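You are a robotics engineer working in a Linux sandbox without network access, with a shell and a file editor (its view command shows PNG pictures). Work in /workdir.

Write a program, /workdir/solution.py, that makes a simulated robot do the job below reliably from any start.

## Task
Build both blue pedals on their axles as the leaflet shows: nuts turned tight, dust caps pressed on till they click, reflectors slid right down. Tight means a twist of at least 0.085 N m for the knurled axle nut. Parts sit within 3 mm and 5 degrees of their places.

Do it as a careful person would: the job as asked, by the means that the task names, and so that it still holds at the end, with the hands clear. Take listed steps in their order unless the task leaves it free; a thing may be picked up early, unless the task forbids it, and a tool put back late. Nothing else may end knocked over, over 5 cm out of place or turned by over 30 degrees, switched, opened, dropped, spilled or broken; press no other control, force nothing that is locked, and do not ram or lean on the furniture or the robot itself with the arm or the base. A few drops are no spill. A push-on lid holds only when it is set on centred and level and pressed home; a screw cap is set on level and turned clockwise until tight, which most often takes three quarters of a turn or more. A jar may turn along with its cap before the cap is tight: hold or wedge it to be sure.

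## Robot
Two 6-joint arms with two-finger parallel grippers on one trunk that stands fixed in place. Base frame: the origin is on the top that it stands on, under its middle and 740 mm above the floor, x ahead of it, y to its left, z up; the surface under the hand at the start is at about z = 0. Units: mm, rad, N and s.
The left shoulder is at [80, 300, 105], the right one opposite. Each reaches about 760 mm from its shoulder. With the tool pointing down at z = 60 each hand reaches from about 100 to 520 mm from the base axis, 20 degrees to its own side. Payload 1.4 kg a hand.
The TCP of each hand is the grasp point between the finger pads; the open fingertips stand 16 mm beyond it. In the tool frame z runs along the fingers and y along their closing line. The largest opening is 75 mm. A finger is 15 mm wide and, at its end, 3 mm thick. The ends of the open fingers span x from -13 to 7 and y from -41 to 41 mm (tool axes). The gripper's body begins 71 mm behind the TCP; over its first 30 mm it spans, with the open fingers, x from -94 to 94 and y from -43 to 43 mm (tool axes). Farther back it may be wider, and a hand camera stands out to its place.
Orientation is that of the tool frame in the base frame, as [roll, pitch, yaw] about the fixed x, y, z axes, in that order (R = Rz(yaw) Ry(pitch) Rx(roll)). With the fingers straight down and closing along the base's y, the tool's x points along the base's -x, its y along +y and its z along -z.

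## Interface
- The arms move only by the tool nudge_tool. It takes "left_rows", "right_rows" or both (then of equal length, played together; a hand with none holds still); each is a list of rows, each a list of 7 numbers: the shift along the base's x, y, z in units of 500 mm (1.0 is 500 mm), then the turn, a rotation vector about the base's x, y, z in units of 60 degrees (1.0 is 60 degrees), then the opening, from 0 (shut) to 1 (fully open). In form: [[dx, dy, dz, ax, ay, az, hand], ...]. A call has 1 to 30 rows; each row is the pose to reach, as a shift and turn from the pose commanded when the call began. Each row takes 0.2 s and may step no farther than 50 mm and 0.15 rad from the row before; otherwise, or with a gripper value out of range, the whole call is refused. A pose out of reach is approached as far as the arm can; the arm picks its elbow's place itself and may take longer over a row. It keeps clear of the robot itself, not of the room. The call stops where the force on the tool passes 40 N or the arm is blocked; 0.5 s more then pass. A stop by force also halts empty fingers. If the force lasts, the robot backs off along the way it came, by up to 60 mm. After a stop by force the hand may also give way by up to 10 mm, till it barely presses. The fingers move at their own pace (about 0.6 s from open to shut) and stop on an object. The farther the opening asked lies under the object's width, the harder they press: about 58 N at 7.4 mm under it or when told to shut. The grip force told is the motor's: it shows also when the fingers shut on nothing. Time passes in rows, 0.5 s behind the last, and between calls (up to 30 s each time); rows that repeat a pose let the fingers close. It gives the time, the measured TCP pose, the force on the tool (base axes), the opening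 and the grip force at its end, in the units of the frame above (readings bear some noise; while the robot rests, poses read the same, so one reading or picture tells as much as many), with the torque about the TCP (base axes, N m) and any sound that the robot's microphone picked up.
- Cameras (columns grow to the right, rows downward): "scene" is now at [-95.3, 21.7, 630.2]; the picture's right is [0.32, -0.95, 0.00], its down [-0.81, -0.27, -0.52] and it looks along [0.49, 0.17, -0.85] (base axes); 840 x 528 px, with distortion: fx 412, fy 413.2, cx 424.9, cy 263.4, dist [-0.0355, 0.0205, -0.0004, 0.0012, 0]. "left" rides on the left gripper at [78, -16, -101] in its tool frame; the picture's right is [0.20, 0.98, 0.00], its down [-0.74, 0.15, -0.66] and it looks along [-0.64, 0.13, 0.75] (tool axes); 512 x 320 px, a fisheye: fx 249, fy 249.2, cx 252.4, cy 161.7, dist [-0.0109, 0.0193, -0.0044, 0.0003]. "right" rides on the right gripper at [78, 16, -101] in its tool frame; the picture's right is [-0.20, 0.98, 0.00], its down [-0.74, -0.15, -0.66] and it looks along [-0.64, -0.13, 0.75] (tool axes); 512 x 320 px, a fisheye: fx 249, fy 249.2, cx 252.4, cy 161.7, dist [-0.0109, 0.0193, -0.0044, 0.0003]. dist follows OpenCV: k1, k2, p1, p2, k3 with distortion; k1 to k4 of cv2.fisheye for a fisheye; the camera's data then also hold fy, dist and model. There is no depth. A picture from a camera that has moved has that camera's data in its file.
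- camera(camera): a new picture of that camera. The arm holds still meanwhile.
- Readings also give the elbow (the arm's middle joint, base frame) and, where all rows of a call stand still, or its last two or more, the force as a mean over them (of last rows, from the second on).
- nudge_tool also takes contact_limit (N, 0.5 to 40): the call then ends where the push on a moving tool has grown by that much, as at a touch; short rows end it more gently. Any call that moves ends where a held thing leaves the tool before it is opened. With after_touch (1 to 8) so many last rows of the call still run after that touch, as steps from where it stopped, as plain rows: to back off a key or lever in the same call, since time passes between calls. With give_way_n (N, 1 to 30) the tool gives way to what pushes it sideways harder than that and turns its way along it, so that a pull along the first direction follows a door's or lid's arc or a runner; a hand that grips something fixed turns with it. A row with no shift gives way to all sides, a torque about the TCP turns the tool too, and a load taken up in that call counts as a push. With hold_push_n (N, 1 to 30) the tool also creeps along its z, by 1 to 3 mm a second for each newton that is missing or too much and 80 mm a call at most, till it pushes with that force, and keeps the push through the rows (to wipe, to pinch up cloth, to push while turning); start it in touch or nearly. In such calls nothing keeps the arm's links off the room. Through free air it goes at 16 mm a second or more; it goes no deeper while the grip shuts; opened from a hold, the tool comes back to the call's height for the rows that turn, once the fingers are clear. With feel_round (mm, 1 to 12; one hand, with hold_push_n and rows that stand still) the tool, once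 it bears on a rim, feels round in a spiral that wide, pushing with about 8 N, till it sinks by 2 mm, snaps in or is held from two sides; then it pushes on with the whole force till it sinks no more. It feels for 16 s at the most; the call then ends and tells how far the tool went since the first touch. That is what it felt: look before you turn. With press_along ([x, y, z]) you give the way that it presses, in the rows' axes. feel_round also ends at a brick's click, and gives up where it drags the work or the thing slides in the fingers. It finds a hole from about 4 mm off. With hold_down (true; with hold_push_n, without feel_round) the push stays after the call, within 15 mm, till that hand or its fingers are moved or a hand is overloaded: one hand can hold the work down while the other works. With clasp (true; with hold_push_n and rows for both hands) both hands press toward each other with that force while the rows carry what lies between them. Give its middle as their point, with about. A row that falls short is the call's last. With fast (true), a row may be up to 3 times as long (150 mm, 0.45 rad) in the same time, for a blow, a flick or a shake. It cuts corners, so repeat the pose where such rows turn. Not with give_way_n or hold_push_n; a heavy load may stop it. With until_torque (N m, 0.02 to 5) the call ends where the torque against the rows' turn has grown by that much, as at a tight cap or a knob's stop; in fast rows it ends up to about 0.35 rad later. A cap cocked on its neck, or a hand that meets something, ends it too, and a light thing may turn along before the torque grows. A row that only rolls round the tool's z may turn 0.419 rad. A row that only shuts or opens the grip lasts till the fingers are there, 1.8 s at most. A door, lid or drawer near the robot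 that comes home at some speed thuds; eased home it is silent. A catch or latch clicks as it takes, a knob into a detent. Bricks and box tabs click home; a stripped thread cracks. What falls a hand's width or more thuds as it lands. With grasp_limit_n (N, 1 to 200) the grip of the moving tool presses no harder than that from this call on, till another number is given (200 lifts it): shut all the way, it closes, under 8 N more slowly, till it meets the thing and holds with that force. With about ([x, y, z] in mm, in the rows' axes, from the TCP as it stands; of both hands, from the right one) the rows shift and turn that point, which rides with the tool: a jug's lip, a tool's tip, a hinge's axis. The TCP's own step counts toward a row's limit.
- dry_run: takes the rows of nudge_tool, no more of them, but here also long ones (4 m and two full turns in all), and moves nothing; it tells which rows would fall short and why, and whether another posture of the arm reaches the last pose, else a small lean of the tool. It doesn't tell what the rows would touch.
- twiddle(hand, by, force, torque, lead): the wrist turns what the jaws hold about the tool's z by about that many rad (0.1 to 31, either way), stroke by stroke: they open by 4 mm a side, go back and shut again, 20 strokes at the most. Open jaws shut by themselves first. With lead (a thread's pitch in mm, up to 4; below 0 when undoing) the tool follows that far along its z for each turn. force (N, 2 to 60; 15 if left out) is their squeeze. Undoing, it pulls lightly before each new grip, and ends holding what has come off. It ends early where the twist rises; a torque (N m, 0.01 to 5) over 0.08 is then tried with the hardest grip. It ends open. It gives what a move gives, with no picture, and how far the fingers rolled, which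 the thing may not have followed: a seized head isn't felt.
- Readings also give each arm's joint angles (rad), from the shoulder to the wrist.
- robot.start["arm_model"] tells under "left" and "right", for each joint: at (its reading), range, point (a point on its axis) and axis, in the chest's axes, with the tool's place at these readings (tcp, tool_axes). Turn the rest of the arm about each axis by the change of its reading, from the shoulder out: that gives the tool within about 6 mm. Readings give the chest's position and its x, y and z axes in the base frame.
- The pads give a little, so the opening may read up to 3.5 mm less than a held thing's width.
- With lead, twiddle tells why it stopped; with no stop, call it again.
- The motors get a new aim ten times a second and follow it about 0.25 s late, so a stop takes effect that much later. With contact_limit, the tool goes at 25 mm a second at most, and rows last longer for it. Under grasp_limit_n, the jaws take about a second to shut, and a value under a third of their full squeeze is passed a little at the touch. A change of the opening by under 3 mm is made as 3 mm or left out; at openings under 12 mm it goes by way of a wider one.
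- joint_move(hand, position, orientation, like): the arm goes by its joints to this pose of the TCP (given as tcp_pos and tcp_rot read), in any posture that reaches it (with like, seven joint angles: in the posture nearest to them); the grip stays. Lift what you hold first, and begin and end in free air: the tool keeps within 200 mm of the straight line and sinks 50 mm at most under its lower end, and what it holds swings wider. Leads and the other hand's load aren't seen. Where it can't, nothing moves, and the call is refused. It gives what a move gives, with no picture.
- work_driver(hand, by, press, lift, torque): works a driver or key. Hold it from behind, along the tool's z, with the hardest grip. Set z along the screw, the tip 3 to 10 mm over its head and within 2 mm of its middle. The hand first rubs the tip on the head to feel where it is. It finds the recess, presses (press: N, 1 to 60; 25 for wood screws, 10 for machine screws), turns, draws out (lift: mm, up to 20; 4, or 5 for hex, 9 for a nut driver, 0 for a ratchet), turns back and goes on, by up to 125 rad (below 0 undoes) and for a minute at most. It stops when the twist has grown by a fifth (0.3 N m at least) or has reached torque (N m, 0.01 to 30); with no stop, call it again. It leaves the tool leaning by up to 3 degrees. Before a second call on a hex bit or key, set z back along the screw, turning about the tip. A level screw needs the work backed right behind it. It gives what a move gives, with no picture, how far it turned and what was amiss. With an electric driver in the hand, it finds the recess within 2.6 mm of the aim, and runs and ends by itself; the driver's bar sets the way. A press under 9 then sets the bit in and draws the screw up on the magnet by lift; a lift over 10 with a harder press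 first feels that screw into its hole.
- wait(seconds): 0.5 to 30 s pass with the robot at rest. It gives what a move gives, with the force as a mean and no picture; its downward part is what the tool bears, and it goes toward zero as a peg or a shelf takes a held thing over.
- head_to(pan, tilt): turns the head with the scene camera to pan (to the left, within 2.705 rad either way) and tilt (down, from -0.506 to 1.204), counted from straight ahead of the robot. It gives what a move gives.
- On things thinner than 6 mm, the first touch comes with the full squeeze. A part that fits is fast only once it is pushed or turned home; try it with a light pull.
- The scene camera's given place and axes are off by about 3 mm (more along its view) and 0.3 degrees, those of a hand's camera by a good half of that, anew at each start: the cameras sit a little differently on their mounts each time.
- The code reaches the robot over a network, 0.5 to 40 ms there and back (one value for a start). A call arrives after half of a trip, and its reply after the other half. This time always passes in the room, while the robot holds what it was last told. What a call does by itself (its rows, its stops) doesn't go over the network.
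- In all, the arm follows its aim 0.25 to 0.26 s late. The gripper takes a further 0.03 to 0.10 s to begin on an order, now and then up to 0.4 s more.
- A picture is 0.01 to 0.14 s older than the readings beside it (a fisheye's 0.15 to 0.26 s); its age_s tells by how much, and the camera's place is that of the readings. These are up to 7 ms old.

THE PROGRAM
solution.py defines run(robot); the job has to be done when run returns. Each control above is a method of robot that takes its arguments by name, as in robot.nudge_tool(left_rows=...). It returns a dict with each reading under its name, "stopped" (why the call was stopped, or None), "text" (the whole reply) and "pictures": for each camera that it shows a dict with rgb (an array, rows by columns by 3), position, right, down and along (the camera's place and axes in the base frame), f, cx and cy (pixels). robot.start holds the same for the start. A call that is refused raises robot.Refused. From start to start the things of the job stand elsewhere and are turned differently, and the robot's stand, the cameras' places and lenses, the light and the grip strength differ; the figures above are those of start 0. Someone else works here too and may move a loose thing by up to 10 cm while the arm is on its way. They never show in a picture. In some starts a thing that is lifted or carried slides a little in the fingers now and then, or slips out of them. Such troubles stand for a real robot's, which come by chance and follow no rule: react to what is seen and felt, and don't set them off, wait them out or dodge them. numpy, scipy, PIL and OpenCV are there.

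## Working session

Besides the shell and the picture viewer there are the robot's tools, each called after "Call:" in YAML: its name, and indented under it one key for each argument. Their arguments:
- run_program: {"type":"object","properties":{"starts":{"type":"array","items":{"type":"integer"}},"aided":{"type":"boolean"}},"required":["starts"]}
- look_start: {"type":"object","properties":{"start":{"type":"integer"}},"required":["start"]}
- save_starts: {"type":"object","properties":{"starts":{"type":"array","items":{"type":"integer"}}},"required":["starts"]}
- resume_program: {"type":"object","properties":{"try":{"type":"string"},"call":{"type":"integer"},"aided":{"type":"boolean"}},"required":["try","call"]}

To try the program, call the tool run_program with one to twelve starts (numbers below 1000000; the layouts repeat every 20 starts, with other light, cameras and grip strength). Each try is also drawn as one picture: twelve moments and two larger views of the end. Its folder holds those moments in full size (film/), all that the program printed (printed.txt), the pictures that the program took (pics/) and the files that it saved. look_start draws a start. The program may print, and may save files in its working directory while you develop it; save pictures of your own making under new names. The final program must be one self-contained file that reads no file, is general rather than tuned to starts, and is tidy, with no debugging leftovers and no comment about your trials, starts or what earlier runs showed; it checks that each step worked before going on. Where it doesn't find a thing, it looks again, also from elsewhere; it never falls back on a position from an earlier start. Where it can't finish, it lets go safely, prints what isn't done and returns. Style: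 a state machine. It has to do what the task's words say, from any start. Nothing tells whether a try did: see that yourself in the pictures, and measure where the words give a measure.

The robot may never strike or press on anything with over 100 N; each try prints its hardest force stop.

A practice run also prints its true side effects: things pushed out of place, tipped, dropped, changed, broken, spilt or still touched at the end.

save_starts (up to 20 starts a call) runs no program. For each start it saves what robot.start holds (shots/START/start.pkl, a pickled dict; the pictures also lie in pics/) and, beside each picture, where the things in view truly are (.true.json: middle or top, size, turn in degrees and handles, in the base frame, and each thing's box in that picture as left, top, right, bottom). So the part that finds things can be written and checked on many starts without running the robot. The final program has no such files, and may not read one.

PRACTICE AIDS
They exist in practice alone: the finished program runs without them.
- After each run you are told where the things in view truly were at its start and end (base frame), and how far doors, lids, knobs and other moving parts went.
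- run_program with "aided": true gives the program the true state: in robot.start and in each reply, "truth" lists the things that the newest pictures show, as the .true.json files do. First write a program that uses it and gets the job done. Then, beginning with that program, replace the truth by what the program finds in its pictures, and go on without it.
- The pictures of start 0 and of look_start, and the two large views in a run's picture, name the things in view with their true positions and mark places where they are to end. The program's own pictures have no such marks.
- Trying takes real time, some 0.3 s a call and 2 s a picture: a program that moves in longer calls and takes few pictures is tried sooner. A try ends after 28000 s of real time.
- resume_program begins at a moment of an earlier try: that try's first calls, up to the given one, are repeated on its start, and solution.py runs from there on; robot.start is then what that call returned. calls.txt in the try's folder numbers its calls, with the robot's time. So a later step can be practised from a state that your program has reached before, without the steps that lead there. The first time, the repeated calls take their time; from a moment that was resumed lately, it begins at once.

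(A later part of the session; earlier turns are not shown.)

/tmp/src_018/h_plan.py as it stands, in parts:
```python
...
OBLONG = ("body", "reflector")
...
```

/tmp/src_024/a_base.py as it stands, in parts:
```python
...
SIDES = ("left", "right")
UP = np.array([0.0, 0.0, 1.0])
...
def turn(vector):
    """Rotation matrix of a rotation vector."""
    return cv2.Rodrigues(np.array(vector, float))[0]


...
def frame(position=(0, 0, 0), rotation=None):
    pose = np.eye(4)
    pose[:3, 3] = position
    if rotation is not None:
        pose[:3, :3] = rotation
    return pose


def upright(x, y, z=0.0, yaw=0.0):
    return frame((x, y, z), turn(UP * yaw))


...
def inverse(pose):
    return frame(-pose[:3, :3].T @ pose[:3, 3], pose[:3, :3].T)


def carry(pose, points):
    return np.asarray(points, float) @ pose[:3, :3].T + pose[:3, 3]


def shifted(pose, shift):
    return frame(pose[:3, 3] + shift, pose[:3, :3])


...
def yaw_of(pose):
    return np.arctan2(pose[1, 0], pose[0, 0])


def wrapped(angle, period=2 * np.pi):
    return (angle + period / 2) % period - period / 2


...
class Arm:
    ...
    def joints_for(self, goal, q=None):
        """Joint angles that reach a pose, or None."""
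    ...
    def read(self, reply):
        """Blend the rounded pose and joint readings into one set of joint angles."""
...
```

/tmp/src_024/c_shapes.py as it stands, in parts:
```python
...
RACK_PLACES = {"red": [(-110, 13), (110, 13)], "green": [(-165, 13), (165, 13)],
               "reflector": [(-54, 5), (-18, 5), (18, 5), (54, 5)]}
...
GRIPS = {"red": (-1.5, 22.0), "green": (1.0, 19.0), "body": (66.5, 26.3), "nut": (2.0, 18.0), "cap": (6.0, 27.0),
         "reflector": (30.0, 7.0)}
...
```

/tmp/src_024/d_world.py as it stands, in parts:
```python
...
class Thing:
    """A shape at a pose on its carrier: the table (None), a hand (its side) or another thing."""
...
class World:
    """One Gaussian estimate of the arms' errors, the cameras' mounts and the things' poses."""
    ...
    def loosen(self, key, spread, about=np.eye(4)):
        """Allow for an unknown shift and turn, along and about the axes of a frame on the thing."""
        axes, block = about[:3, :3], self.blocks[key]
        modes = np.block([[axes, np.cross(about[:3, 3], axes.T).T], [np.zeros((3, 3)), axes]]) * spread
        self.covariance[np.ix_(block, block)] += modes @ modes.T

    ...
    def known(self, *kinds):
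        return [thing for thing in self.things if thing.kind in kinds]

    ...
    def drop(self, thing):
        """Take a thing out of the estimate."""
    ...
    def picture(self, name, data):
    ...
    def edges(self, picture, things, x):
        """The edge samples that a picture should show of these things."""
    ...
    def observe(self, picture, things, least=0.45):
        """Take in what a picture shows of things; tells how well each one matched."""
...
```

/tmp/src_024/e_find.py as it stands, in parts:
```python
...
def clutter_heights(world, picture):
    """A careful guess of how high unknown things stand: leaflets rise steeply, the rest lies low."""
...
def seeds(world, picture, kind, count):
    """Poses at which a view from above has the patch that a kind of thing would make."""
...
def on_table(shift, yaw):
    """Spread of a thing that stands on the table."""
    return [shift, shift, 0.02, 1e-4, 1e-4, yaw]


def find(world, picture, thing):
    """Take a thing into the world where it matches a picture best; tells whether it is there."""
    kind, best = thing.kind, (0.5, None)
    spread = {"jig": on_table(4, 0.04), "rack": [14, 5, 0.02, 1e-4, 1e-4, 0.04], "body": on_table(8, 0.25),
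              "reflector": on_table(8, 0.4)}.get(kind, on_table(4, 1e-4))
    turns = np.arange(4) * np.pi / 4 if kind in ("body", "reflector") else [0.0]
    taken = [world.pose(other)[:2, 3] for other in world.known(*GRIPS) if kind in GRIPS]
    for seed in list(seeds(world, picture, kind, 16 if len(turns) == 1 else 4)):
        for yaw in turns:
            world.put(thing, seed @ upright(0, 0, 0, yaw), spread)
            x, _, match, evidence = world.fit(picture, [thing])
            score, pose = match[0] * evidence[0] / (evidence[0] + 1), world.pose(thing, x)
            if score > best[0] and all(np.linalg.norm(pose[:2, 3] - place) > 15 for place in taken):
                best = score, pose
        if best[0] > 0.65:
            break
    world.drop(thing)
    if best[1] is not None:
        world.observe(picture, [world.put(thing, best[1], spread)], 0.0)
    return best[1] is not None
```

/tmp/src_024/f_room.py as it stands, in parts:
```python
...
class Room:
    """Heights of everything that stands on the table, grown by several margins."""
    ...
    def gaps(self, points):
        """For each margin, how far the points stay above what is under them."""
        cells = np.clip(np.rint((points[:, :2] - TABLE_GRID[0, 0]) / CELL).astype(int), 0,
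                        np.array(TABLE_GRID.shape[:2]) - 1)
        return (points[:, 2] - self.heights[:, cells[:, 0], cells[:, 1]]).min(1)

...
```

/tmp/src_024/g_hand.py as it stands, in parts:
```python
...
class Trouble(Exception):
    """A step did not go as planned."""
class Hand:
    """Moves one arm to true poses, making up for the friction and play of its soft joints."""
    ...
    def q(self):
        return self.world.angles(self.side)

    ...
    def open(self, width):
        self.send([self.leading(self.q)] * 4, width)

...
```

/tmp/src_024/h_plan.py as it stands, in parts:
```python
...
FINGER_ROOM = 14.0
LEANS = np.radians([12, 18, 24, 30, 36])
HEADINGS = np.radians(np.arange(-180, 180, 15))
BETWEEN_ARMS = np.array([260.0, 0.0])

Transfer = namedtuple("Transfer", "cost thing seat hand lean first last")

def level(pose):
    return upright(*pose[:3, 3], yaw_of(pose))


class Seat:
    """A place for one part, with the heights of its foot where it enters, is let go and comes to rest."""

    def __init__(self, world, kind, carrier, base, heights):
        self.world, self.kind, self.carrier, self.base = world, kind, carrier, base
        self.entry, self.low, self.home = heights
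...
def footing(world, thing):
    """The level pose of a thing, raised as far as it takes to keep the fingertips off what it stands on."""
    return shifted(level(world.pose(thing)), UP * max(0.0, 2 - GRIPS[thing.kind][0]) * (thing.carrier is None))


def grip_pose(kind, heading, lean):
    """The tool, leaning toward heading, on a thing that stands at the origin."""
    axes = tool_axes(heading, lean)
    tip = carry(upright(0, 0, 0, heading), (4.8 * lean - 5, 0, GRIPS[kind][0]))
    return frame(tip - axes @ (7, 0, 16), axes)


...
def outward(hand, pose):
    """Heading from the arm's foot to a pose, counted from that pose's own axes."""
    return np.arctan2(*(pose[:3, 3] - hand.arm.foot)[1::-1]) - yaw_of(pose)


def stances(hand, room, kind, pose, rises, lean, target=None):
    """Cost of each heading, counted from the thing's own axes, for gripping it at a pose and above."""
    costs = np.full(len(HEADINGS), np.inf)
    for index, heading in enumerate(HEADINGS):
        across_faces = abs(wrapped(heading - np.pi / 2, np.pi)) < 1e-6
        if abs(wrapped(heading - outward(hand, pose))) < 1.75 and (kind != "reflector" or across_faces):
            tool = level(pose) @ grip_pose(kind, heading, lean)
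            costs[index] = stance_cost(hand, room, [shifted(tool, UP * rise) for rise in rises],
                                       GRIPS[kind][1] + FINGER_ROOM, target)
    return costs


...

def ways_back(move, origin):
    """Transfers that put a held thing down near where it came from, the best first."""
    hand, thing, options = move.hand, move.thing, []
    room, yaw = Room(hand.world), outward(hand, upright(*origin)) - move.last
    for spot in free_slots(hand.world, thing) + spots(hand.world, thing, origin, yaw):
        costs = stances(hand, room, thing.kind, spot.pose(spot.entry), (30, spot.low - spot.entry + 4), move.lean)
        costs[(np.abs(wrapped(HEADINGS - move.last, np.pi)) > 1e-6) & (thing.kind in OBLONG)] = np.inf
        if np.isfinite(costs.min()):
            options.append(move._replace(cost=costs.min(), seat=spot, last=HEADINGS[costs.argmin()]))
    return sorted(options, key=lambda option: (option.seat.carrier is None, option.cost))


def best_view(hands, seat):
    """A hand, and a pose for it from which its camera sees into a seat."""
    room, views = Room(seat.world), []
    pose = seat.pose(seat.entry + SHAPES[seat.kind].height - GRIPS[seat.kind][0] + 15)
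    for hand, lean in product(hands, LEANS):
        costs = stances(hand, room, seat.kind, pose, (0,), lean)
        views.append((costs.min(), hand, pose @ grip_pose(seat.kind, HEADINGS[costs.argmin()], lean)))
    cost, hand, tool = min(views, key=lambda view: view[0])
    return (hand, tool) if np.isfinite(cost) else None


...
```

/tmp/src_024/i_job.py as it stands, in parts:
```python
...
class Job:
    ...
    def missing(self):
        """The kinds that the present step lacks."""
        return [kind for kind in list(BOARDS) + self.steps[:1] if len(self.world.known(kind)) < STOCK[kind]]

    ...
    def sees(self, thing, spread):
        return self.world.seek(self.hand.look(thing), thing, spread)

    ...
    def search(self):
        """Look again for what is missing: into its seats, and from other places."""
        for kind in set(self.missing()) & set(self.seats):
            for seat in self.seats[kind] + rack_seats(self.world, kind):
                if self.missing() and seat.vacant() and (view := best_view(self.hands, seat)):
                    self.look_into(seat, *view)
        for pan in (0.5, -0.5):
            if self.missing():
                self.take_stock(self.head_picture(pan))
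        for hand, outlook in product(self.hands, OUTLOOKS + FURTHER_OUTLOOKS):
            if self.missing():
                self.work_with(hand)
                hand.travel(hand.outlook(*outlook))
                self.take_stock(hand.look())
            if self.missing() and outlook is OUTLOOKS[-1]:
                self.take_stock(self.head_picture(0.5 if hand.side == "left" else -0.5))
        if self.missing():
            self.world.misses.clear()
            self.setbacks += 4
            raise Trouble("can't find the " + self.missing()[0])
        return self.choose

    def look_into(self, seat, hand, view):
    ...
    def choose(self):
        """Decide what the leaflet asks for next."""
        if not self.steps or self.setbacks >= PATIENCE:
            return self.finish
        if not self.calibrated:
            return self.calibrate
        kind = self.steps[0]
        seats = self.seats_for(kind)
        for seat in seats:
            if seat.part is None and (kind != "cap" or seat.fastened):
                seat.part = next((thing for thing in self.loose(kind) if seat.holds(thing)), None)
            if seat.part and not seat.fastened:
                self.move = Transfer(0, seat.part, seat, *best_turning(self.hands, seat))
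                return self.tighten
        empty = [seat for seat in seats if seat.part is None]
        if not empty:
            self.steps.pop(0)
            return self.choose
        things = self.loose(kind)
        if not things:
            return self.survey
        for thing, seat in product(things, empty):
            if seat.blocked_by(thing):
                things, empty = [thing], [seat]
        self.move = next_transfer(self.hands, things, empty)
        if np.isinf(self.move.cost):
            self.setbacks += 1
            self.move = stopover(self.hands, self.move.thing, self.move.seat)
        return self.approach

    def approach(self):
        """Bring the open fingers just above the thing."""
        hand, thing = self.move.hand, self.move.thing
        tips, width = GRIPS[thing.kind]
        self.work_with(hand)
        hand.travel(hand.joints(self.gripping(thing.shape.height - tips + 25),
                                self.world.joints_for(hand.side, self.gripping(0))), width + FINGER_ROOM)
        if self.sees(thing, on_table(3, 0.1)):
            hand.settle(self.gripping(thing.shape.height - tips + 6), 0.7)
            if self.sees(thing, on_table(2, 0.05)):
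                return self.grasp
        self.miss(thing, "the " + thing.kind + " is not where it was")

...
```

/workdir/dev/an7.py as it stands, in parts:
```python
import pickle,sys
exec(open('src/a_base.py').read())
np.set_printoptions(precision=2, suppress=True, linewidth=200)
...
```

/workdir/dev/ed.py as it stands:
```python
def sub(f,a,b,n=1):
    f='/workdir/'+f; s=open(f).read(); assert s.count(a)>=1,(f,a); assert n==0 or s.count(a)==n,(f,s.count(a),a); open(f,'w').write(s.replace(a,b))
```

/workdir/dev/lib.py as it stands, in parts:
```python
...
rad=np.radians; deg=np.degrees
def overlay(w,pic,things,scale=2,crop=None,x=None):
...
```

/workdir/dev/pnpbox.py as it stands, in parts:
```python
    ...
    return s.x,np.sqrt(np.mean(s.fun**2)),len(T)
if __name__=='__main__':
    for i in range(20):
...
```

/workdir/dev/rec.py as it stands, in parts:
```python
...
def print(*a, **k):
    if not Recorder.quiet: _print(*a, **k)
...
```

View /tmp/v.png

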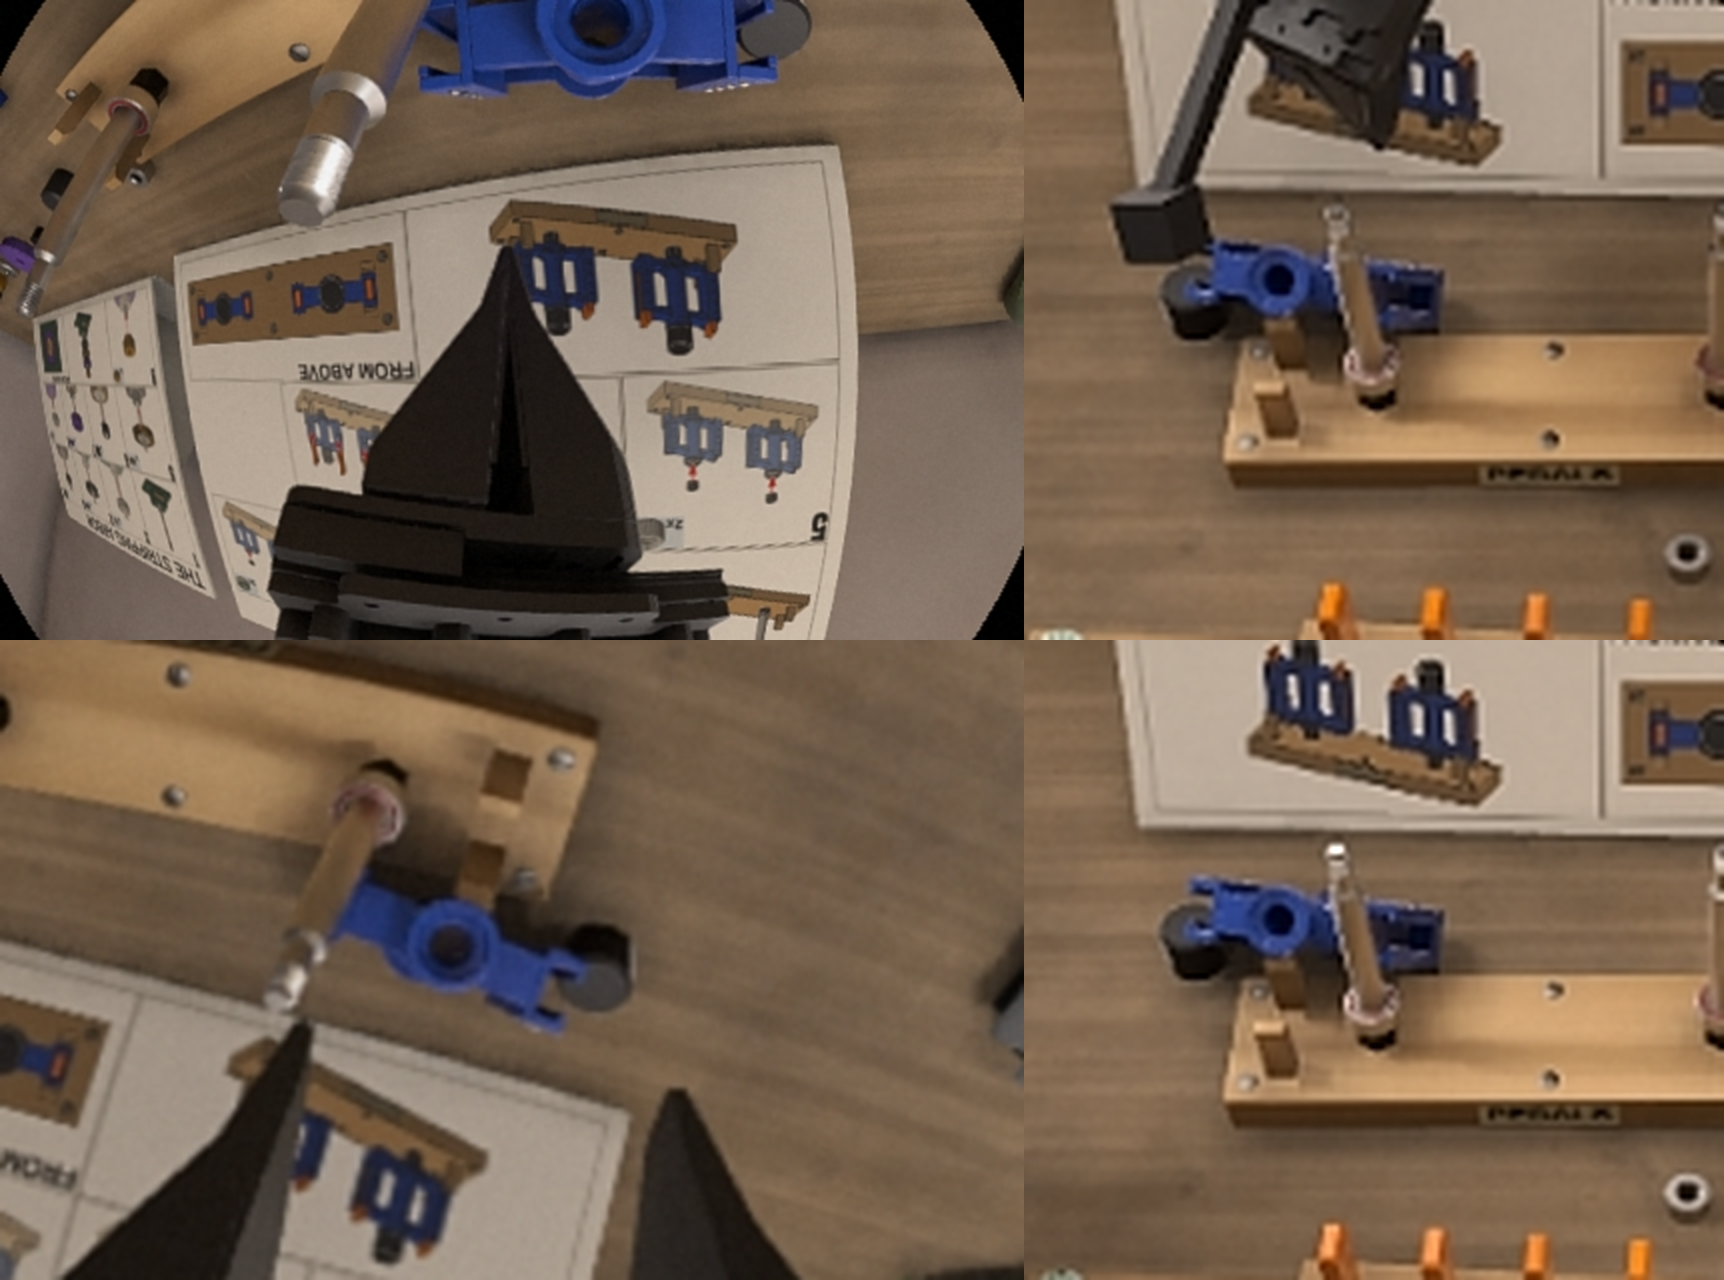

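```bash
cd /workdir; cat dev/y4.py dev/y5.py dev/ed.py dev/sim.py dev/dry.py dev/dryall.sh; cat dev/t_find.py; cat dev/lib.py | head -80; ls shots | head -50
```

```text
_align = Job.align
def align(s):
    if not hasattr(s, 'forced'): s.forced = set(STEPS)
    nxt = _align(s)
    if s.move.seat.kind in s.forced and s.move.seat.carrier is not None:
        s.forced.remove(s.move.seat.kind); s.tries = 3; s.setbacks -= 1
        raise Trouble('forced set-down of the ' + s.move.seat.kind)
    return nxt
Job.align = align
_wb = ways_back
def ways_back(m, o):
    r = _wb(m, o); note('   ways', m.thing.kind, o, len(r), [(round(float(v.cost), 1), v.seat.pose(0)[:2, 3]) for v in r[:3]]); return r

def insert(s): raise Trouble('forced catch')
Job.insert = insert
def sub(f,a,b,n=1):
    f='/workdir/'+f; s=open(f).read(); assert s.count(a)>=1,(f,a); assert n==0 or s.count(a)==n,(f,s.count(a),a); open(f,'w').write(s.replace(a,b))
"""A dry robot without contacts or pictures, to catch slips of the pen."""
import sys,pickle,os,numpy as np
g={}; exec(compile(''.join(open(f).read() for f in sorted(__import__('glob').glob('/workdir/src/[a-z]_*.py'))+['/workdir/dev/rec.py','/workdir/dev/dry.py']+sys.argv[2:]),'solution.py','exec'),g); G=type('G',(),g)
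S=int(sys.argv[1]) if len(sys.argv)>1 else 0
L=pickle.load(open(f'/workdir/runs/00{8+S//10}_start{S}/log.pkl','rb')); R=g['Rotation']
class Dry:
    Refused=ValueError
    def __init__(s):
        s.start=L[0]['rep']; s.A={h:g['Arm'](s.start,h) for h in('left','right')}; s.w={h:75. for h in s.A}
        if g.get('PREFIX'):
            P=pickle.load(open('/workdir/runs/%s/log.pkl'%g['PREFIX'][0],'rb'))
            last=[p[2] for p in P[:g['PREFIX'][1]+1] if 'left_tcp_pos' in p[2]][-1]
            for a in s.A.values(): a.read(last); a.command=a.q.copy()
    def rep(s):
        r=dict(s.start); r['stopped']=None; r['text']=''
        for h,a in s.A.items():
            T=a.pose(a.q); r[h+'_tcp_pos']=T[:3,3]; r[h+'_tcp_rot']=R.from_matrix(T[:3,:3]).as_euler('xyz'); r[h+'_joint angles']=np.insert(a.q,2,0); r[h+'_width']=s.w[h]
        return r
    def go(s,a,T):
        a.command=a.joints_for(T,a.command); assert a.room(a.command)>=0,('limit',a.command); a.q=np.clip(a.q,a.command+a.SAG-a.friction(a.q),a.command+a.SAG+a.friction(a.q))
    def joint_move(s,hand,position,orientation,like=None):
        s.go(s.A[hand],g['frame'](position,R.from_euler('xyz',orientation).as_matrix())); return s.rep()
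    def nudge_tool(s,**k):
        for h,a in s.A.items():
            if h+'_rows' in k:
                M=np.array([[0]*7]+k[h+'_rows']); d=np.diff(M,axis=0); assert len(M)<=31 and np.linalg.norm(d[:,:3],axis=1).max()*500<50 and np.linalg.norm(d[:,3:6],axis=1).max()*1.047<.15
                T=a.pose(a.command)
                for m in M[1:]: s.go(a,g['frame'](T[:3,3]+m[:3]*500,g['turn'](m[3:6]*np.pi/3)@T[:3,:3])); s.w[h]=max(m[6]*75,float(os.environ.get('W',20)))
        return s.rep()
    def dry_run(s,**k): Dry.count+=1; return dict(text='')
    count=0
    def camera(s,camera):
        if camera=='scene': return L[9]['rep']
        p=dict(s.start['pictures'][camera]); p['rgb']=p['rgb']*0+100; return dict(pictures={camera:p})
    def __getattr__(s,n): return lambda *a,**k:s.rep()
os.chdir('/tmp'); g['run'](Dry()); print('dry run ok, dry_run calls',Dry.count)
World.seek = lambda *a, **k: True
World.observe = lambda w, p, T, least=.45, f=World.observe: f(w, p, T, least) if p.name == 'scene' else {}
Hand.grips = lambda s, t: True
def _p(h, goal, force): h.sounds.append('snap')
Hand.press = _p
_th = Hand.through
def th(h, poses):
    r = dict(_th(h, poses)); r[h.side + '_ft_torque'] = [0, 0, 0.3 if h.arm.opening == 0 else 0]; r[h.side + '_ft_torque'][2] *= any(t.kind == 'nut' and 100 < h.world.pose(t)[2, 3] < 121 and np.linalg.norm(h.world.pose(t)[:2, 3] - h.pose[:2, 3]) < 30 for t in h.world.things); return r
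Hand.through = th
#!/bin/bash
cd /workdir; export OMP_NUM_THREADS=1 OPENBLAS_NUM_THREADS=1
seq 0 19 | xargs -P2 -I{} sh -c 'timeout 250 python3 dev/sim.py {} > /tmp/d{}.txt 2>&1'
for i in $(seq 0 19); do echo "$i: $(grep -c XX /tmp/d$i.txt) XX; $(grep '== approach' /tmp/d$i.txt | awk '{printf "%s%s%s ", substr($4,1,3), substr($5,1,1), $7}') $(tail -2 /tmp/d$i.txt | tr '\n' ' ')"; done
exec(open('/workdir/dev/lib.py').read())
for s in eval(sys.argv[1]):
    L=pickle.load(open(f'/workdir/data/s{s}/log.pkl','rb')); w=World(L[0]['rep']); T=truth(s)
    e=L[9]; pic=w.picture('scene',e['rep']['pictures']['scene']); out=[]; t0=time.time(); w.clutter=clutter_heights(w,pic)
    for kind in('body','body','jig','rack','cap','cap','nut','nut','cap','nut','red','green','reflector','body'):
        t=Thing(kind)
        if not find(w,pic,t): out.append(kind+' -'); continue
        if kind=='rack':
            for k,pl in RACK_PLACES.items():
                for x,z in pl: w.put(Thing(k),upright(x,0,z),[.4,.4,.02,1e-3,1e-3,.02],t)
        p=w.pose(t); m=w.fit(pic,[t])[2][0]
        tr=[np.array(u[1:3]) for u in T if u[0]==kind]
        if kind=='rack': tr=[np.mean([u[1:3] for u in T if u[0]=='green'],0)]
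        if tr:
            d=min(np.linalg.norm(p[:2,3]-u) for u in tr); out.append('%s %.0f%s m%.2f'%(kind,d,' WRONG %s'%p[:3,3].round() if d>15 else '',m))
        else: out.append('%s m%.2f'%(kind,m))
    print(s,'%.1fs'%(time.time()-t0),' | '.join(out),flush=True)
import pickle,sys,time,glob,json,os
for f in sorted(glob.glob('/workdir/src/[a-z]_*.py')): exec(compile(open(f).read(),f,'exec'))
sys.path.insert(0,'/workdir/dev'); from sheet import sheet
np.set_printoptions(precision=2, suppress=True, linewidth=200)
rad=np.radians; deg=np.degrees
def overlay(w,pic,things,scale=2,crop=None,x=None):
    x=w.x if x is None else x
    im=(255*np.clip(pic.rgb[:,:,::-1]/255,0,1)**.8).astype(np.uint8); o=np.zeros(2)
    if crop is not None:
        x0,y0,x1,y1=[int(v) for v in crop]; im=cv2.copyMakeBorder(im,200,200,200,200,0)[y0+200:y1+200,x0+200:x1+200]; o=np.array([x0,y0])
    im=cv2.resize(im,None,fx=scale,fy=scale,interpolation=cv2.INTER_CUBIC)
    E=w.edges(pic,things,x)
    if E.count:
        px,inw,_,_=w.linearised(pic,things,E,x,{}); off,pl=w.offsets(pic,E,px,inw,2.5)
        for p,d,s in zip(px,off,pl):
            c=(0,255,0) if abs(d)<.7 and s>.4 else (0,255,255) if s>.4 else (0,0,255)
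            cv2.circle(im,tuple((((p-o+.5)*scale-.5)*16).astype(int).tolist()),14,c,-1,cv2.LINE_AA,4)
    return im
NAMES={'large red bearing':'red','small green bearing':'green','pedal body':'body','pedal reflector':'reflector','knurled axle nut':'nut','pedal dust cap':'cap'}
def truth(s):
    T={}
    for f in glob.glob(f'/workdir/shots/{s%20}/pics/000_*.true.json'):
        for t in json.load(open(f))['things']:
            if 'centre' in t: T[(NAMES.get(t['name'],t['name']),)+tuple(t['centre'])]=t.get('yaw',0)
    return [k+(v,) for k,v in T.items()]
def snaps(pattern):
    for f in sorted(glob.glob(f'/workdir/snaps/{pattern}.pkl')):
        start,out=pickle.load(open(f,'rb'))
        for s in out: s['run']=os.path.basename(f)[:-4]; s['start']=start; s['kind']=s['things'][s['t']][0]; yield s
def restore(s):
    w=World(s['start']); T=[Thing(k) for k,b,c in s['things']]; ob=lambda k: T[k[1]] if isinstance(k,tuple) and k[0]=='T' else k
    for t,(k,b,c) in zip(T,s['things']): t.carrier=ob(c); t.base=b
    w.things=T; w.x=s['x'].copy(); w.covariance=np.float64(s['cov']); w.covariance+=np.diag(w.covariance.diagonal()*1e-5); w.blocks={ob(k):v for k,v in s['blocks'].items()}; w.table_colours=dict(s['colours']); w.clutter=np.float32(s['clutter'])
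    for side,(q,p,wd) in s['arms'].items(): a=w.arms[side]; a.q,a.play,a.width=q,p,wd
    return w,w.picture(s['name'],s['data']),T[s['t']]
0
1
10
11
12
13
14
15
16
17
18
19
2
3
4
5
6
7
8
9
```

```bash
cd /workdir; export OMP_NUM_THREADS=1 OPENBLAS_NUM_THREADS=1; cp -r src keep/src_024 2>/dev/null; python3 - <<'E'
exec(open('dev/ed.py').read())
s=open('src/e_find.py').read()
i=s.index('def find(world')
s=s[:i]+'''def resting(shape, tilt):
    """Pose of a shape that is tipped about its x, and rests on the table with its middle over the origin."""
    axes = turn((tilt, 0, 0))
    return frame(-axes @ shape.middle * (1, 1, 0) - UP * (shape.corners @ axes[2]).min(), axes)


def find(world, picture, thing, tilts=(0.0,)):
    """Take a thing into the world where it matches a picture best; tells whether it is there."""
    kind, best = thing.kind, (0.5, None)
    spread = {"jig": on_table(4, 0.04), "rack": [14, 5, 0.02, 1e-4, 1e-4, 0.04], "body": on_table(8, 0.25),
              "reflector": on_table(8, 0.4)}.get(kind, on_table(4, 1e-4))
    turns = np.arange(4) * np.pi / 4 if kind in OBLONG else [0.0]
    taken = [world.pose(other)[:2, 3] for other in world.known(*GRIPS) if kind in GRIPS]

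    def put(pose):
        world.put(thing, pose, np.zeros(6))
        world.loosen(thing, [10, 10, 3, 0.15, 0.04, 0.25] if tipped(pose) else spread, inverse(pose) @ level(pose))
        return [thing]

    for seed in list(seeds(world, picture, kind, 16 if len(turns) == 1 else 4)):
        for yaw, tilt in product(turns, tilts):
            x, _, match, evidence = world.fit(picture, put(seed @ upright(0, 0, 0, yaw) @ resting(thing.shape, tilt)))
            score, pose = match[0] * evidence[0] / (evidence[0] + 1), world.pose(thing, x)
            if score > best[0] and all(np.linalg.norm(pose[:2, 3] - place) > 15 for place in taken):
                best = score, pose
        if best[0] > 0.65:
            break
    world.drop(thing)
    if best[1] is not None:
        world.observe(picture, put(best[1]), 0.0)
    return best[1] is not None
'''
open('src/e_find.py','w').write(s)
sub('src/h_plan.py','''def level(pose):
    return upright(*pose[:3, 3], yaw_of(pose))


''','')
sub('src/a_base.py','''def wrapped(angle''','''def level(pose):
    return upright(*pose[:3, 3], yaw_of(pose))


def tipped(pose):
    return pose[2, 2] < 0.98


def wrapped(angle''')
E
cat > /tmp/t1.py <<'E'
exec(open('/workdir/dev/lib.py').read())
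from PIL import Image
L=pickle.load(open('/workdir/runs/008_start4/log.pkl','rb')); w=World(L[0]['rep'])
def load(n):
    d=json.load(open(f'/workdir/runs/024_start204/pics/{n}.json')); d['rgb']=np.array(Image.open(f'/workdir/runs/024_start204/pics/{n}.png').convert('RGB')); return d
d=load('228_scene'); print({k:v for k,v in d.items() if k!='rgb'})
pic=w.picture('scene',d); w.clutter=clutter_heights(w,pic)
for kind in('body','jig','rack','cap','cap','nut','nut'):
    t=Thing(kind); print(kind,find(w,pic,t) and w.pose(t)[:3,3])
    if kind=='rack':
        for k,pl in RACK_PLACES.items():
            for x,z in pl: w.put(Thing(k),upright(x,0,z),[.4,.4,.02,1e-3,1e-3,.02],t)
_fit=World.fit
def fit(w,p,T):
    r=_fit(w,p,T); P=w.pose(T[0],r[0]); print('  %.2f %.0f'%(r[2][0],r[3][0]),carry(P,(0,0,39)),'axis',P[:3,2],'yaw %.0f'%deg(yaw_of(P))); return r
World.fit=fit
t=Thing('body'); t0=time.time(); print(find(w,pic,t,rad(np.arange(-90,91,30))),time.time()-t0)
cv2.imwrite('/tmp/v.png',overlay(w,pic,[t],6,(290,160,420,260)))
E
python3 /tmp/t1.py
```

```text
{'position': [-90.3, -0.0, 631.8], 'right': [-0.0008, -1.0, 0.0], 'down': [-0.8411, 0.0007, -0.5409], 'along': [0.5409, -0.0005, -0.8411], 'f': 380.6, 'cx': 424.9, 'cy': 263.4, 'fy': 381.7, 'dist': [-0.0355, 0.0205, -0.0004, 0.0012, 0], 'model': 'radial', 'age_s': 0.024}
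body [ 310.07 -180.61    0.  ]
jig [384.77  62.7   -0.  ]
rack [254.1   77.17  -0.  ]
cap [ 402.78 -178.78   -0.  ]
cap [444.41 217.99  -0.  ]
nut [316.31   7.18  -0.  ]
nut [427.89 -96.17  -0.  ]
  0.47 21 [437.04 166.87 -10.21] axis [-0.78  0.14 -0.61] yaw 80
  0.70 54 [424.01 160.32  45.75] axis [-0.63  0.15  0.76] yaw 78
  0.63 59 [425.4  161.    43.55] axis [-0.63  0.15  0.76] yaw 78
  0.31 32 [402.36 167.09  39.  ] axis [-0. -0.  1.] yaw 61
  0.25 38 [430.07 160.33  42.65] axis [ 0.33 -0.12  0.94] yaw 66
  0.15 33 [414.77 177.7   28.34] axis [ 0.82 -0.38  0.44] yaw 66
  0.17 22 [432.02 198.02   8.54] axis [ 0.99  0.11 -0.13] yaw 97
  0.20 32 [434.15 167.09  14.94] axis [-0.71 -0.7   0.07] yaw 135
  0.42 47 [433.14 179.88  37.58] axis [-0.65 -0.31  0.7 ] yaw 115
  0.40 49 [430.59 177.59  37.95] axis [-0.62 -0.25  0.74] yaw 112
  0.15 45 [442.   163.69  39.  ] axis [ 0. -0.  1.] yaw 123
  0.16 63 [465.35 174.32  45.08] axis [0.5  0.17 0.85] yaw 112
  0.21 25 [431.39 176.26  19.59] axis [0.79 0.57 0.23] yaw 126
  0.13 24 [433.66 179.93   8.52] axis [ 0.9   0.41 -0.13] yaw 115
  0.19 19 [420.96 183.99  10.61] axis [-0.28 -0.96 -0.06] yaw 164
  0.17 33 [460.31 182.35  32.95] axis [ 0.08 -0.88  0.47] yaw -176
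  0.14 54 [423.17 198.72  41.57] axis [-0.09 -0.45  0.89] yaw 162
  0.21 34 [418.94 181.62  39.  ] axis [-0.  0.  1.] yaw 154
  0.15 35 [414.03 150.32  42.05] axis [-0.28  0.29  0.92] yaw -149
  0.17 34 [407.14 182.49  32.51] axis [-0.16  0.81  0.56] yaw -168
  0.18 19 [446.7  171.13   6.8 ] axis [ 0.63  0.76 -0.18] yaw 141
  0.22 16 [424.63 177.97   9.33] axis [ 0.49 -0.87 -0.07] yaw -151
  0.17 31 [409.66 181.76  27.6 ] axis [ 0.39 -0.8   0.46] yaw -157
  0.25 41 [393.22 178.68  39.13] axis [ 0.24 -0.33  0.91] yaw -142
  0.20 34 [442.27 187.89  39.  ] axis [ 0. -0.  1.] yaw -144
  0.28 36 [417.9  165.19  35.05] axis [-0.57  0.39  0.73] yaw -124
  0.32 38 [418.16 164.64  37.9 ] axis [-0.58  0.37  0.73] yaw -122
  0.17 22 [416.   181.53   8.82] axis [-0.62  0.78 -0.08] yaw -141
  0.71 55 [420.94 158.95  48.83] axis [-0.63  0.15  0.76] yaw 78
True 2.5777125358581543
```

```bash
cd /workdir; export OMP_NUM_THREADS=1 OPENBLAS_NUM_THREADS=1; python3 - <<'E'
exec(open('dev/ed.py').read())
s=open('src/e_find.py').read()
i=s.index('def resting(')
s=s[:i]+'''def leeway(pose, shift, yaw):
    """Spread of a loose thing, which may lie any way once it has tipped."""
    return [shift] * 3 + [yaw / 2] * 3 if tipped(pose) else on_table(shift, yaw)


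def tipped_likenesses(shape, pose, eye):
    """Poses in which a shape rests tipped on the table, on the line of sight to an upright pose."""
    sight = carry(pose, shape.middle) - eye
    for tilt in np.radians([-90, -60, -30, 30, 60, 90]):
        axes = pose[:3, :3] @ turn((tilt, 0, 0))
        height = ((shape.middle - shape.corners) @ axes[2]).max()
        yield frame(eye + sight * (height - eye[2]) / sight[2] - axes @ shape.middle, axes)


def find(world, picture, thing):
    """Take a thing into the world where it matches a picture best; tells whether it is there.

    From close by, a pedal body is also known when it leans or lies.
    """
    kind, best = thing.kind, (0.5, None, None)
    spread = {"jig": on_table(4, 0.04), "rack": [14, 5, 0.02, 1e-4, 1e-4, 0.04], "body": on_table(8, 0.25),
              "reflector": on_table(8, 0.4)}.get(kind, on_table(4, 1e-4))
    turns = np.arange(4) * np.pi / 4 if kind in OBLONG else [0.0]
    taken = [world.pose(other)[:2, 3] for other in world.known(*GRIPS) if kind in GRIPS]
    for seed in list(seeds(world, picture, kind, 16 if len(turns) == 1 else 4)):
        guesses = [(seed @ upright(0, 0, 0, yaw), spread) for yaw in turns]
        if kind == "body" and picture.name in SIDES:
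            guesses += [(pose, leeway(pose, 10, 0.4)) for standing, _ in guesses
                        for pose in tipped_likenesses(thing.shape, standing, world.pose(picture)[:3, 3])]
        for guess, loose in guesses:
            x, _, match, evidence = world.fit(picture, [world.put(thing, guess, loose)])
            score, pose = match[0] * evidence[0] / (evidence[0] + 1), world.pose(thing, x)
            apart = all(np.linalg.norm(pose[:2, 3] - place) > 15 for place in taken)
            if score > best[0] and apart and tipped(pose) == tipped(guess):
                best = score, pose, loose
        if best[0] > 0.65:
            break
    world.drop(thing)
    if best[1] is not None:
        world.observe(picture, [world.put(thing, *best[1:])], 0.0)
    return best[1] is not None
'''
open('src/e_find.py','w').write(s)

f='src/h_plan.py'
sub(f,'''LEANS = np.radians([12, 18, 24, 30, 36])
''','''LEANS = np.radians([12, 18, 24, 30, 36])
WIDE_LEANS = np.radians(np.arange(-60, 70, 8))
''')
sub(f,'''    """The level pose of a thing, raised as far as it takes to keep the fingertips off what it stands on."""
    return shifted(level(world.pose(thing)), UP * max(0.0, 2 - GRIPS[thing.kind][0]) * (thing.carrier is None))
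''','''    """The pose of a thing, level unless it has tipped, and raised enough to keep the fingertips off the table."""
    pose, rise = world.pose(thing), max(0.0, 2 - GRIPS[thing.kind][0]) * (thing.carrier is None)
    return shifted(pose if tipped(pose) else level(pose), UP * rise)
''')
sub(f,'''(4.8 * lean - 5, 0, GRIPS[kind][0]))''','''(4.8 * lean - 5, 0, GRIPS[kind][0] + max(0.0, -10 * lean)))''')
sub(f,'''    return np.arctan2(*(pose[:3, 3] - hand.arm.foot)[1::-1]) - yaw_of(pose)
''','''    return np.arctan2(*(pose[:3, 3] - hand.arm.foot)[1::-1]) - yaw_of(pose)
''')
sub(f,'''            tool = level(pose) @ grip_pose(kind, heading, lean)
''','''            tool = pose @ grip_pose(kind, heading, lean)
''')
sub(f,'''def ways_back(move, origin):
    """Transfers that put a held thing down near where it came from, the best first."""
    hand, thing, options = move.hand, move.thing, []
    room, yaw = Room(hand.world), outward(hand, upright(*origin)) - move.last
''','''def ways_back(move, origin, aside=0.0):
    """Transfers that put a gripped thing down near where it came from, the best first."""
    hand, thing, options = move.hand, move.thing, []
    room, yaw = Room(hand.world, [thing]), outward(hand, upright(*origin)) + aside - move.last
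''')
sub(f,'''def best_view(''','''def righting(hands, thing):
    """A transfer that stands a tipped thing up again, with the tool leaning as far as it takes."""
    world, grips = hands[0].world, []
    room, pose = Room(world, [thing]), world.pose(thing)
    for hand, lean in product(hands, WIDE_LEANS):
        costs = stances(hand, room, thing.kind, pose, (0, 20, 40), lean, carry(pose, UP * thing.shape.height))
        heading = HEADINGS[costs.argmin()]
        grips.append(Transfer(costs.min() + abs(lean - LEANS[0]), thing, None, hand, lean, heading, heading))
    for grip in sorted((grip for grip in grips if np.isfinite(grip.cost)), key=lambda grip: grip.cost):
        options = [move for aside in (0, -1.3, 1.3) for move in ways_back(grip, BETWEEN_ARMS, aside)]
        if options:
            return min(options, key=lambda move: move.cost)
    raise Trouble("no hand can stand the " + thing.kind + " up")


def best_view(''')
f='src/i_job.py'
sub(f,'''            raise Trouble("can't find the " + self.missing()[0])
        return self.choose
''','''            raise Trouble("can't find the " + self.missing()[0])
        return self.survey
''')
sub(f,'''        if not things:
            return self.survey
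''','''        if not things:
            return self.survey
        for thing in things:
            if tipped(self.world.pose(thing)):
                self.move = righting(self.hands, thing)
                return self.approach
''')
sub(f,'''        if self.sees(thing, on_table(3, 0.1)):''','''        if self.sees(thing, leeway(self.world.pose(thing), 3, 0.1)):''')
sub(f,'''            if self.sees(thing, on_table(2, 0.05)):''','''            if self.sees(thing, leeway(self.world.pose(thing), 2, 0.05)):''')
E
cat > dev/t_right.py <<'E'
exec(open('/workdir/dev/lib.py').read())
class Dry:
    def dry_run(s,**k): return dict(text='')
rng=np.random.default_rng(int(sys.argv[2]) if len(sys.argv)>2 else 0)
def scene(S):
    L=pickle.load(open(f'/workdir/runs/00{8+S//10}_start{S}/log.pkl','rb')); w=World(L[0]['rep'])
    pic=w.picture('scene',L[9]['rep']['pictures']['scene']); w.clutter=clutter_heights(w,pic)
    for kind in('body','body','jig','rack','cap','cap','nut','nut'):
        t=Thing(kind); find(w,pic,t)
        if kind=='rack':
            for k,pl in RACK_PLACES.items():
                for x,z in pl: w.put(Thing(k),upright(x,0,z),[.4,.4,.02,1e-3,1e-3,.02],t)
    w.clutter=clutter_heights(w,pic)
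    return w,[Hand(Dry(),w,s) for s in SIDES]
def attempt(w,H,t,P,tag):
    w.put(t,P,on_table(1,.01)); t0=time.time()
    try:
        m=righting(H,t); q=w.joints_for(m.hand.side,P@grip_pose('body',m.first,m.lean)); q2=w.joints_for(m.hand.side,m.seat.pose(0)@grip_pose('body',m.last,m.lean))
        out='%s lean %.0f head %.0f %.0f cost %.1f to %s q %s q2 %s'%(m.hand.side,deg(m.lean),deg(m.first),deg(m.last),m.cost,m.seat.pose(0)[:2,3],q[3:],q2[3:])
    except Trouble as e: out='NONE'
    print(tag,'mid',carry(P,(0,0,39)).round(),'top to %.0f'%deg(np.arctan2(P[1,2],P[0,2])),out,'%.0fs'%(time.time()-t0),flush=True)
if __name__=='__main__':
  for S in eval(sys.argv[1]):
    w,H=scene(S)
    if S==4:
        t=max(w.known('body'),key=lambda t:w.pose(t)[1,3]); P0=w.pose(t); A=turn(UP*rad(78))@turn((-rad(40),0,0))
        attempt(w,H,t,frame(np.array([429,161,39])-A@(0,0,39),A),'204'); w.put(t,P0,on_table(1,.01))
    for t in w.known('body'):
        P0=w.pose(t); room=Room(w,[t]); n=0
        for _ in range(200):
            A=turn(UP*(yaw_of(P0)+rng.normal()*.4))@turn((rng.choice([-1,1])*np.pi/2,0,0)); P=frame(P0[:3,3]+np.r_[rng.normal(size=2)*25,14],A)
            if room.gaps(carry(P,np.vstack([s.edges[:,:3] for s in t.shape.solids]))+(0,0,1.5))[0]>0:
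                attempt(w,H,t,P,S); n+=1
                if n>=2: break
        w.put(t,P0,on_table(1,.01))
E
python3 - <<'E'
import pickle
L=pickle.load(open('/workdir/runs/008_start4/log.pkl','rb')); print(L[0]['rep']['arm_model']['left']['range'])
E
(timeout 550 python3 dev/t_right.py "[4,0,1,2,3]" > /tmp/a.txt 2>&1 &  timeout 550 python3 dev/t_right.py "range(5,10)" > /tmp/b.txt 2>&1; wait); cat /tmp/a.txt /tmp/b.txt
```

```text
[[-2.58309, 3.01942], [-1.53589, 2.05949], [0.0, 0.0], [0.03491, 3.05433], [-1.53589, 1.53589], [0.03491, 3.10669], [-2.05949, 2.05949]]
204 mid [429. 161.  39.] top to 168 left lean 12 head -150 -150 cost 0.2 to [160.  90.] q [ 0.08  1.58 -0.85] q2 [0.98 1.59 0.15] 5s
4 mid [ 316. -189.   14.] top to 9 NONE 3s
4 mid [ 289. -193.   14.] top to -12 right lean 68 head -75 -75 cost 0.6 to [ 310. -150.] q [1.21 1.22 0.21] q2 [-0.12  0.82 -0.38] 5s
4 mid [495. 153.  14.] top to 7 NONE 4s
4 mid [473. 121.  14.] top to -160 NONE 2s
0 mid [ 227. -220.   14.] top to -97 NONE 7s
0 mid [ 217. -213.   14.] top to -104 NONE 7s
0 mid [188. 256.  14.] top to 34 left lean 68 head -90 -90 cost 0.6 to [160. -30.] q [1.13 1.41 0.42] q2 [-0.37  2.05  0.22] 5s
0 mid [126. 151.  14.] top to -132 NONE 1s
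1 mid [ 456. -124.   14.] top to -37 NONE 4s
1 mid [ 414. -126.   14.] top to -100 right lean -44 head -90 90 cost 1.0 to [ 190. -150.] q [ 0.53  0.82 -1.14] q2 [1.27 0.94 0.84] 4s
1 mid [149. 114.  14.] top to 167 right lean 68 head 90 90 cost 0.3 to [190.  30.] q [ 1.27  1.92 -1.2 ] q2 [-0.42  1.92  0.16] 4s
1 mid [175.  83.  14.] top to -12 NONE 4s
2 mid [ 144. -115.   14.] top to -165 left lean 68 head 105 105 cost 0.3 to [400. 210.] q [ 0.93  2.02 -1.1 ] q2 [-0.22  2.4   0.47] 5s
2 mid [419.  49.  14.] top to -4 NONE 4s
2 mid [386. 138.  14.] top to 149 left lean -52 head -90 -90 cost 0.9 to [310. 150.] q [ 0.14  1.5  -0.08] q2 [ 1.24  2.38 -0.98] 5s
3 mid [ 387. -260.   14.] top to -85 right lean 68 head 90 90 cost 0.4 to [ 370. -210.] q [1.05 1.22 1.16] q2 [-0.11  2.47  0.55] 5s
3 mid [ 400. -172.   14.] top to -119 NONE 8s
3 mid [408. 262.  14.] top to 69 left lean 68 head -90 -90 cost 0.4 to [400. 270.] q [1.25 1.26 0.93] q2 [-0.32  2.2   0.31] 6s
3 mid [445. 225.  14.] top to 18 NONE 4s
5 mid [ 453. -138.   14.] top to 41 NONE 4s
5 mid [ 382. -151.   14.] top to -154 right lean -44 head -90 90 cost 1.0 to [ 190. -150.] q [-0.06  1.55 -0.02] q2 [1.27 0.94 0.84] 4s
5 mid [473. 120.  14.] top to 124 NONE 7s
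5 mid [471.  93.  14.] top to -77 right lean -44 head 90 -90 cost 1.0 to [ 190. -150.] q [ 0.95  0.81 -1.13] q2 [1.27 0.94 0.84] 5s
6 mid [ 447. -205.   14.] top to -126 NONE 8s
6 mid [ 483. -139.   14.] top to 9 NONE 4s
6 mid [459. 276.  14.] top to -63 NONE 4s
6 mid [370. 283.  14.] top to -178 NONE 11s
7 mid [162. -73.  14.] top to -35 right lean 68 head -75 -75 cost 0.5 to [ 310. -180.] q [0.69 1.11 1.11] q2 [ 0.03  0.67 -0.54] 5s
7 mid [138.  28.  14.] top to 90 NONE 10s
7 mid [262. 295.  14.] top to -102 left lean 68 head 105 105 cost 0.7 to [ 160. -150.] q [ 0.8   2.02 -0.92] q2 [ 0.18  0.5  -0.81] 4s
7 mid [336. 286.  14.] top to 52 left lean 68 head -90 -90 cost 0.7 to [ 160. -150.] q [1.27 1.35 0.61] q2 [ 0.18  0.5  -0.81] 5s
8 mid [398. 268.  14.] top to -98 NONE 2s
8 mid [423. 248.  14.] top to -109 NONE 2s
8 mid [493. -54.  14.] top to -46 NONE 4s
8 mid [517. -15.  14.] top to -38 NONE 4s
9 mid [ 449. -138.   14.] top to -62 NONE 3s
9 mid [ 418. -167.   14.] top to -85 NONE 10s
9 mid [416. 228.  14.] top to -138 NONE 2s
9 mid [396. 286.  14.] top to 17 NONE 4s
```

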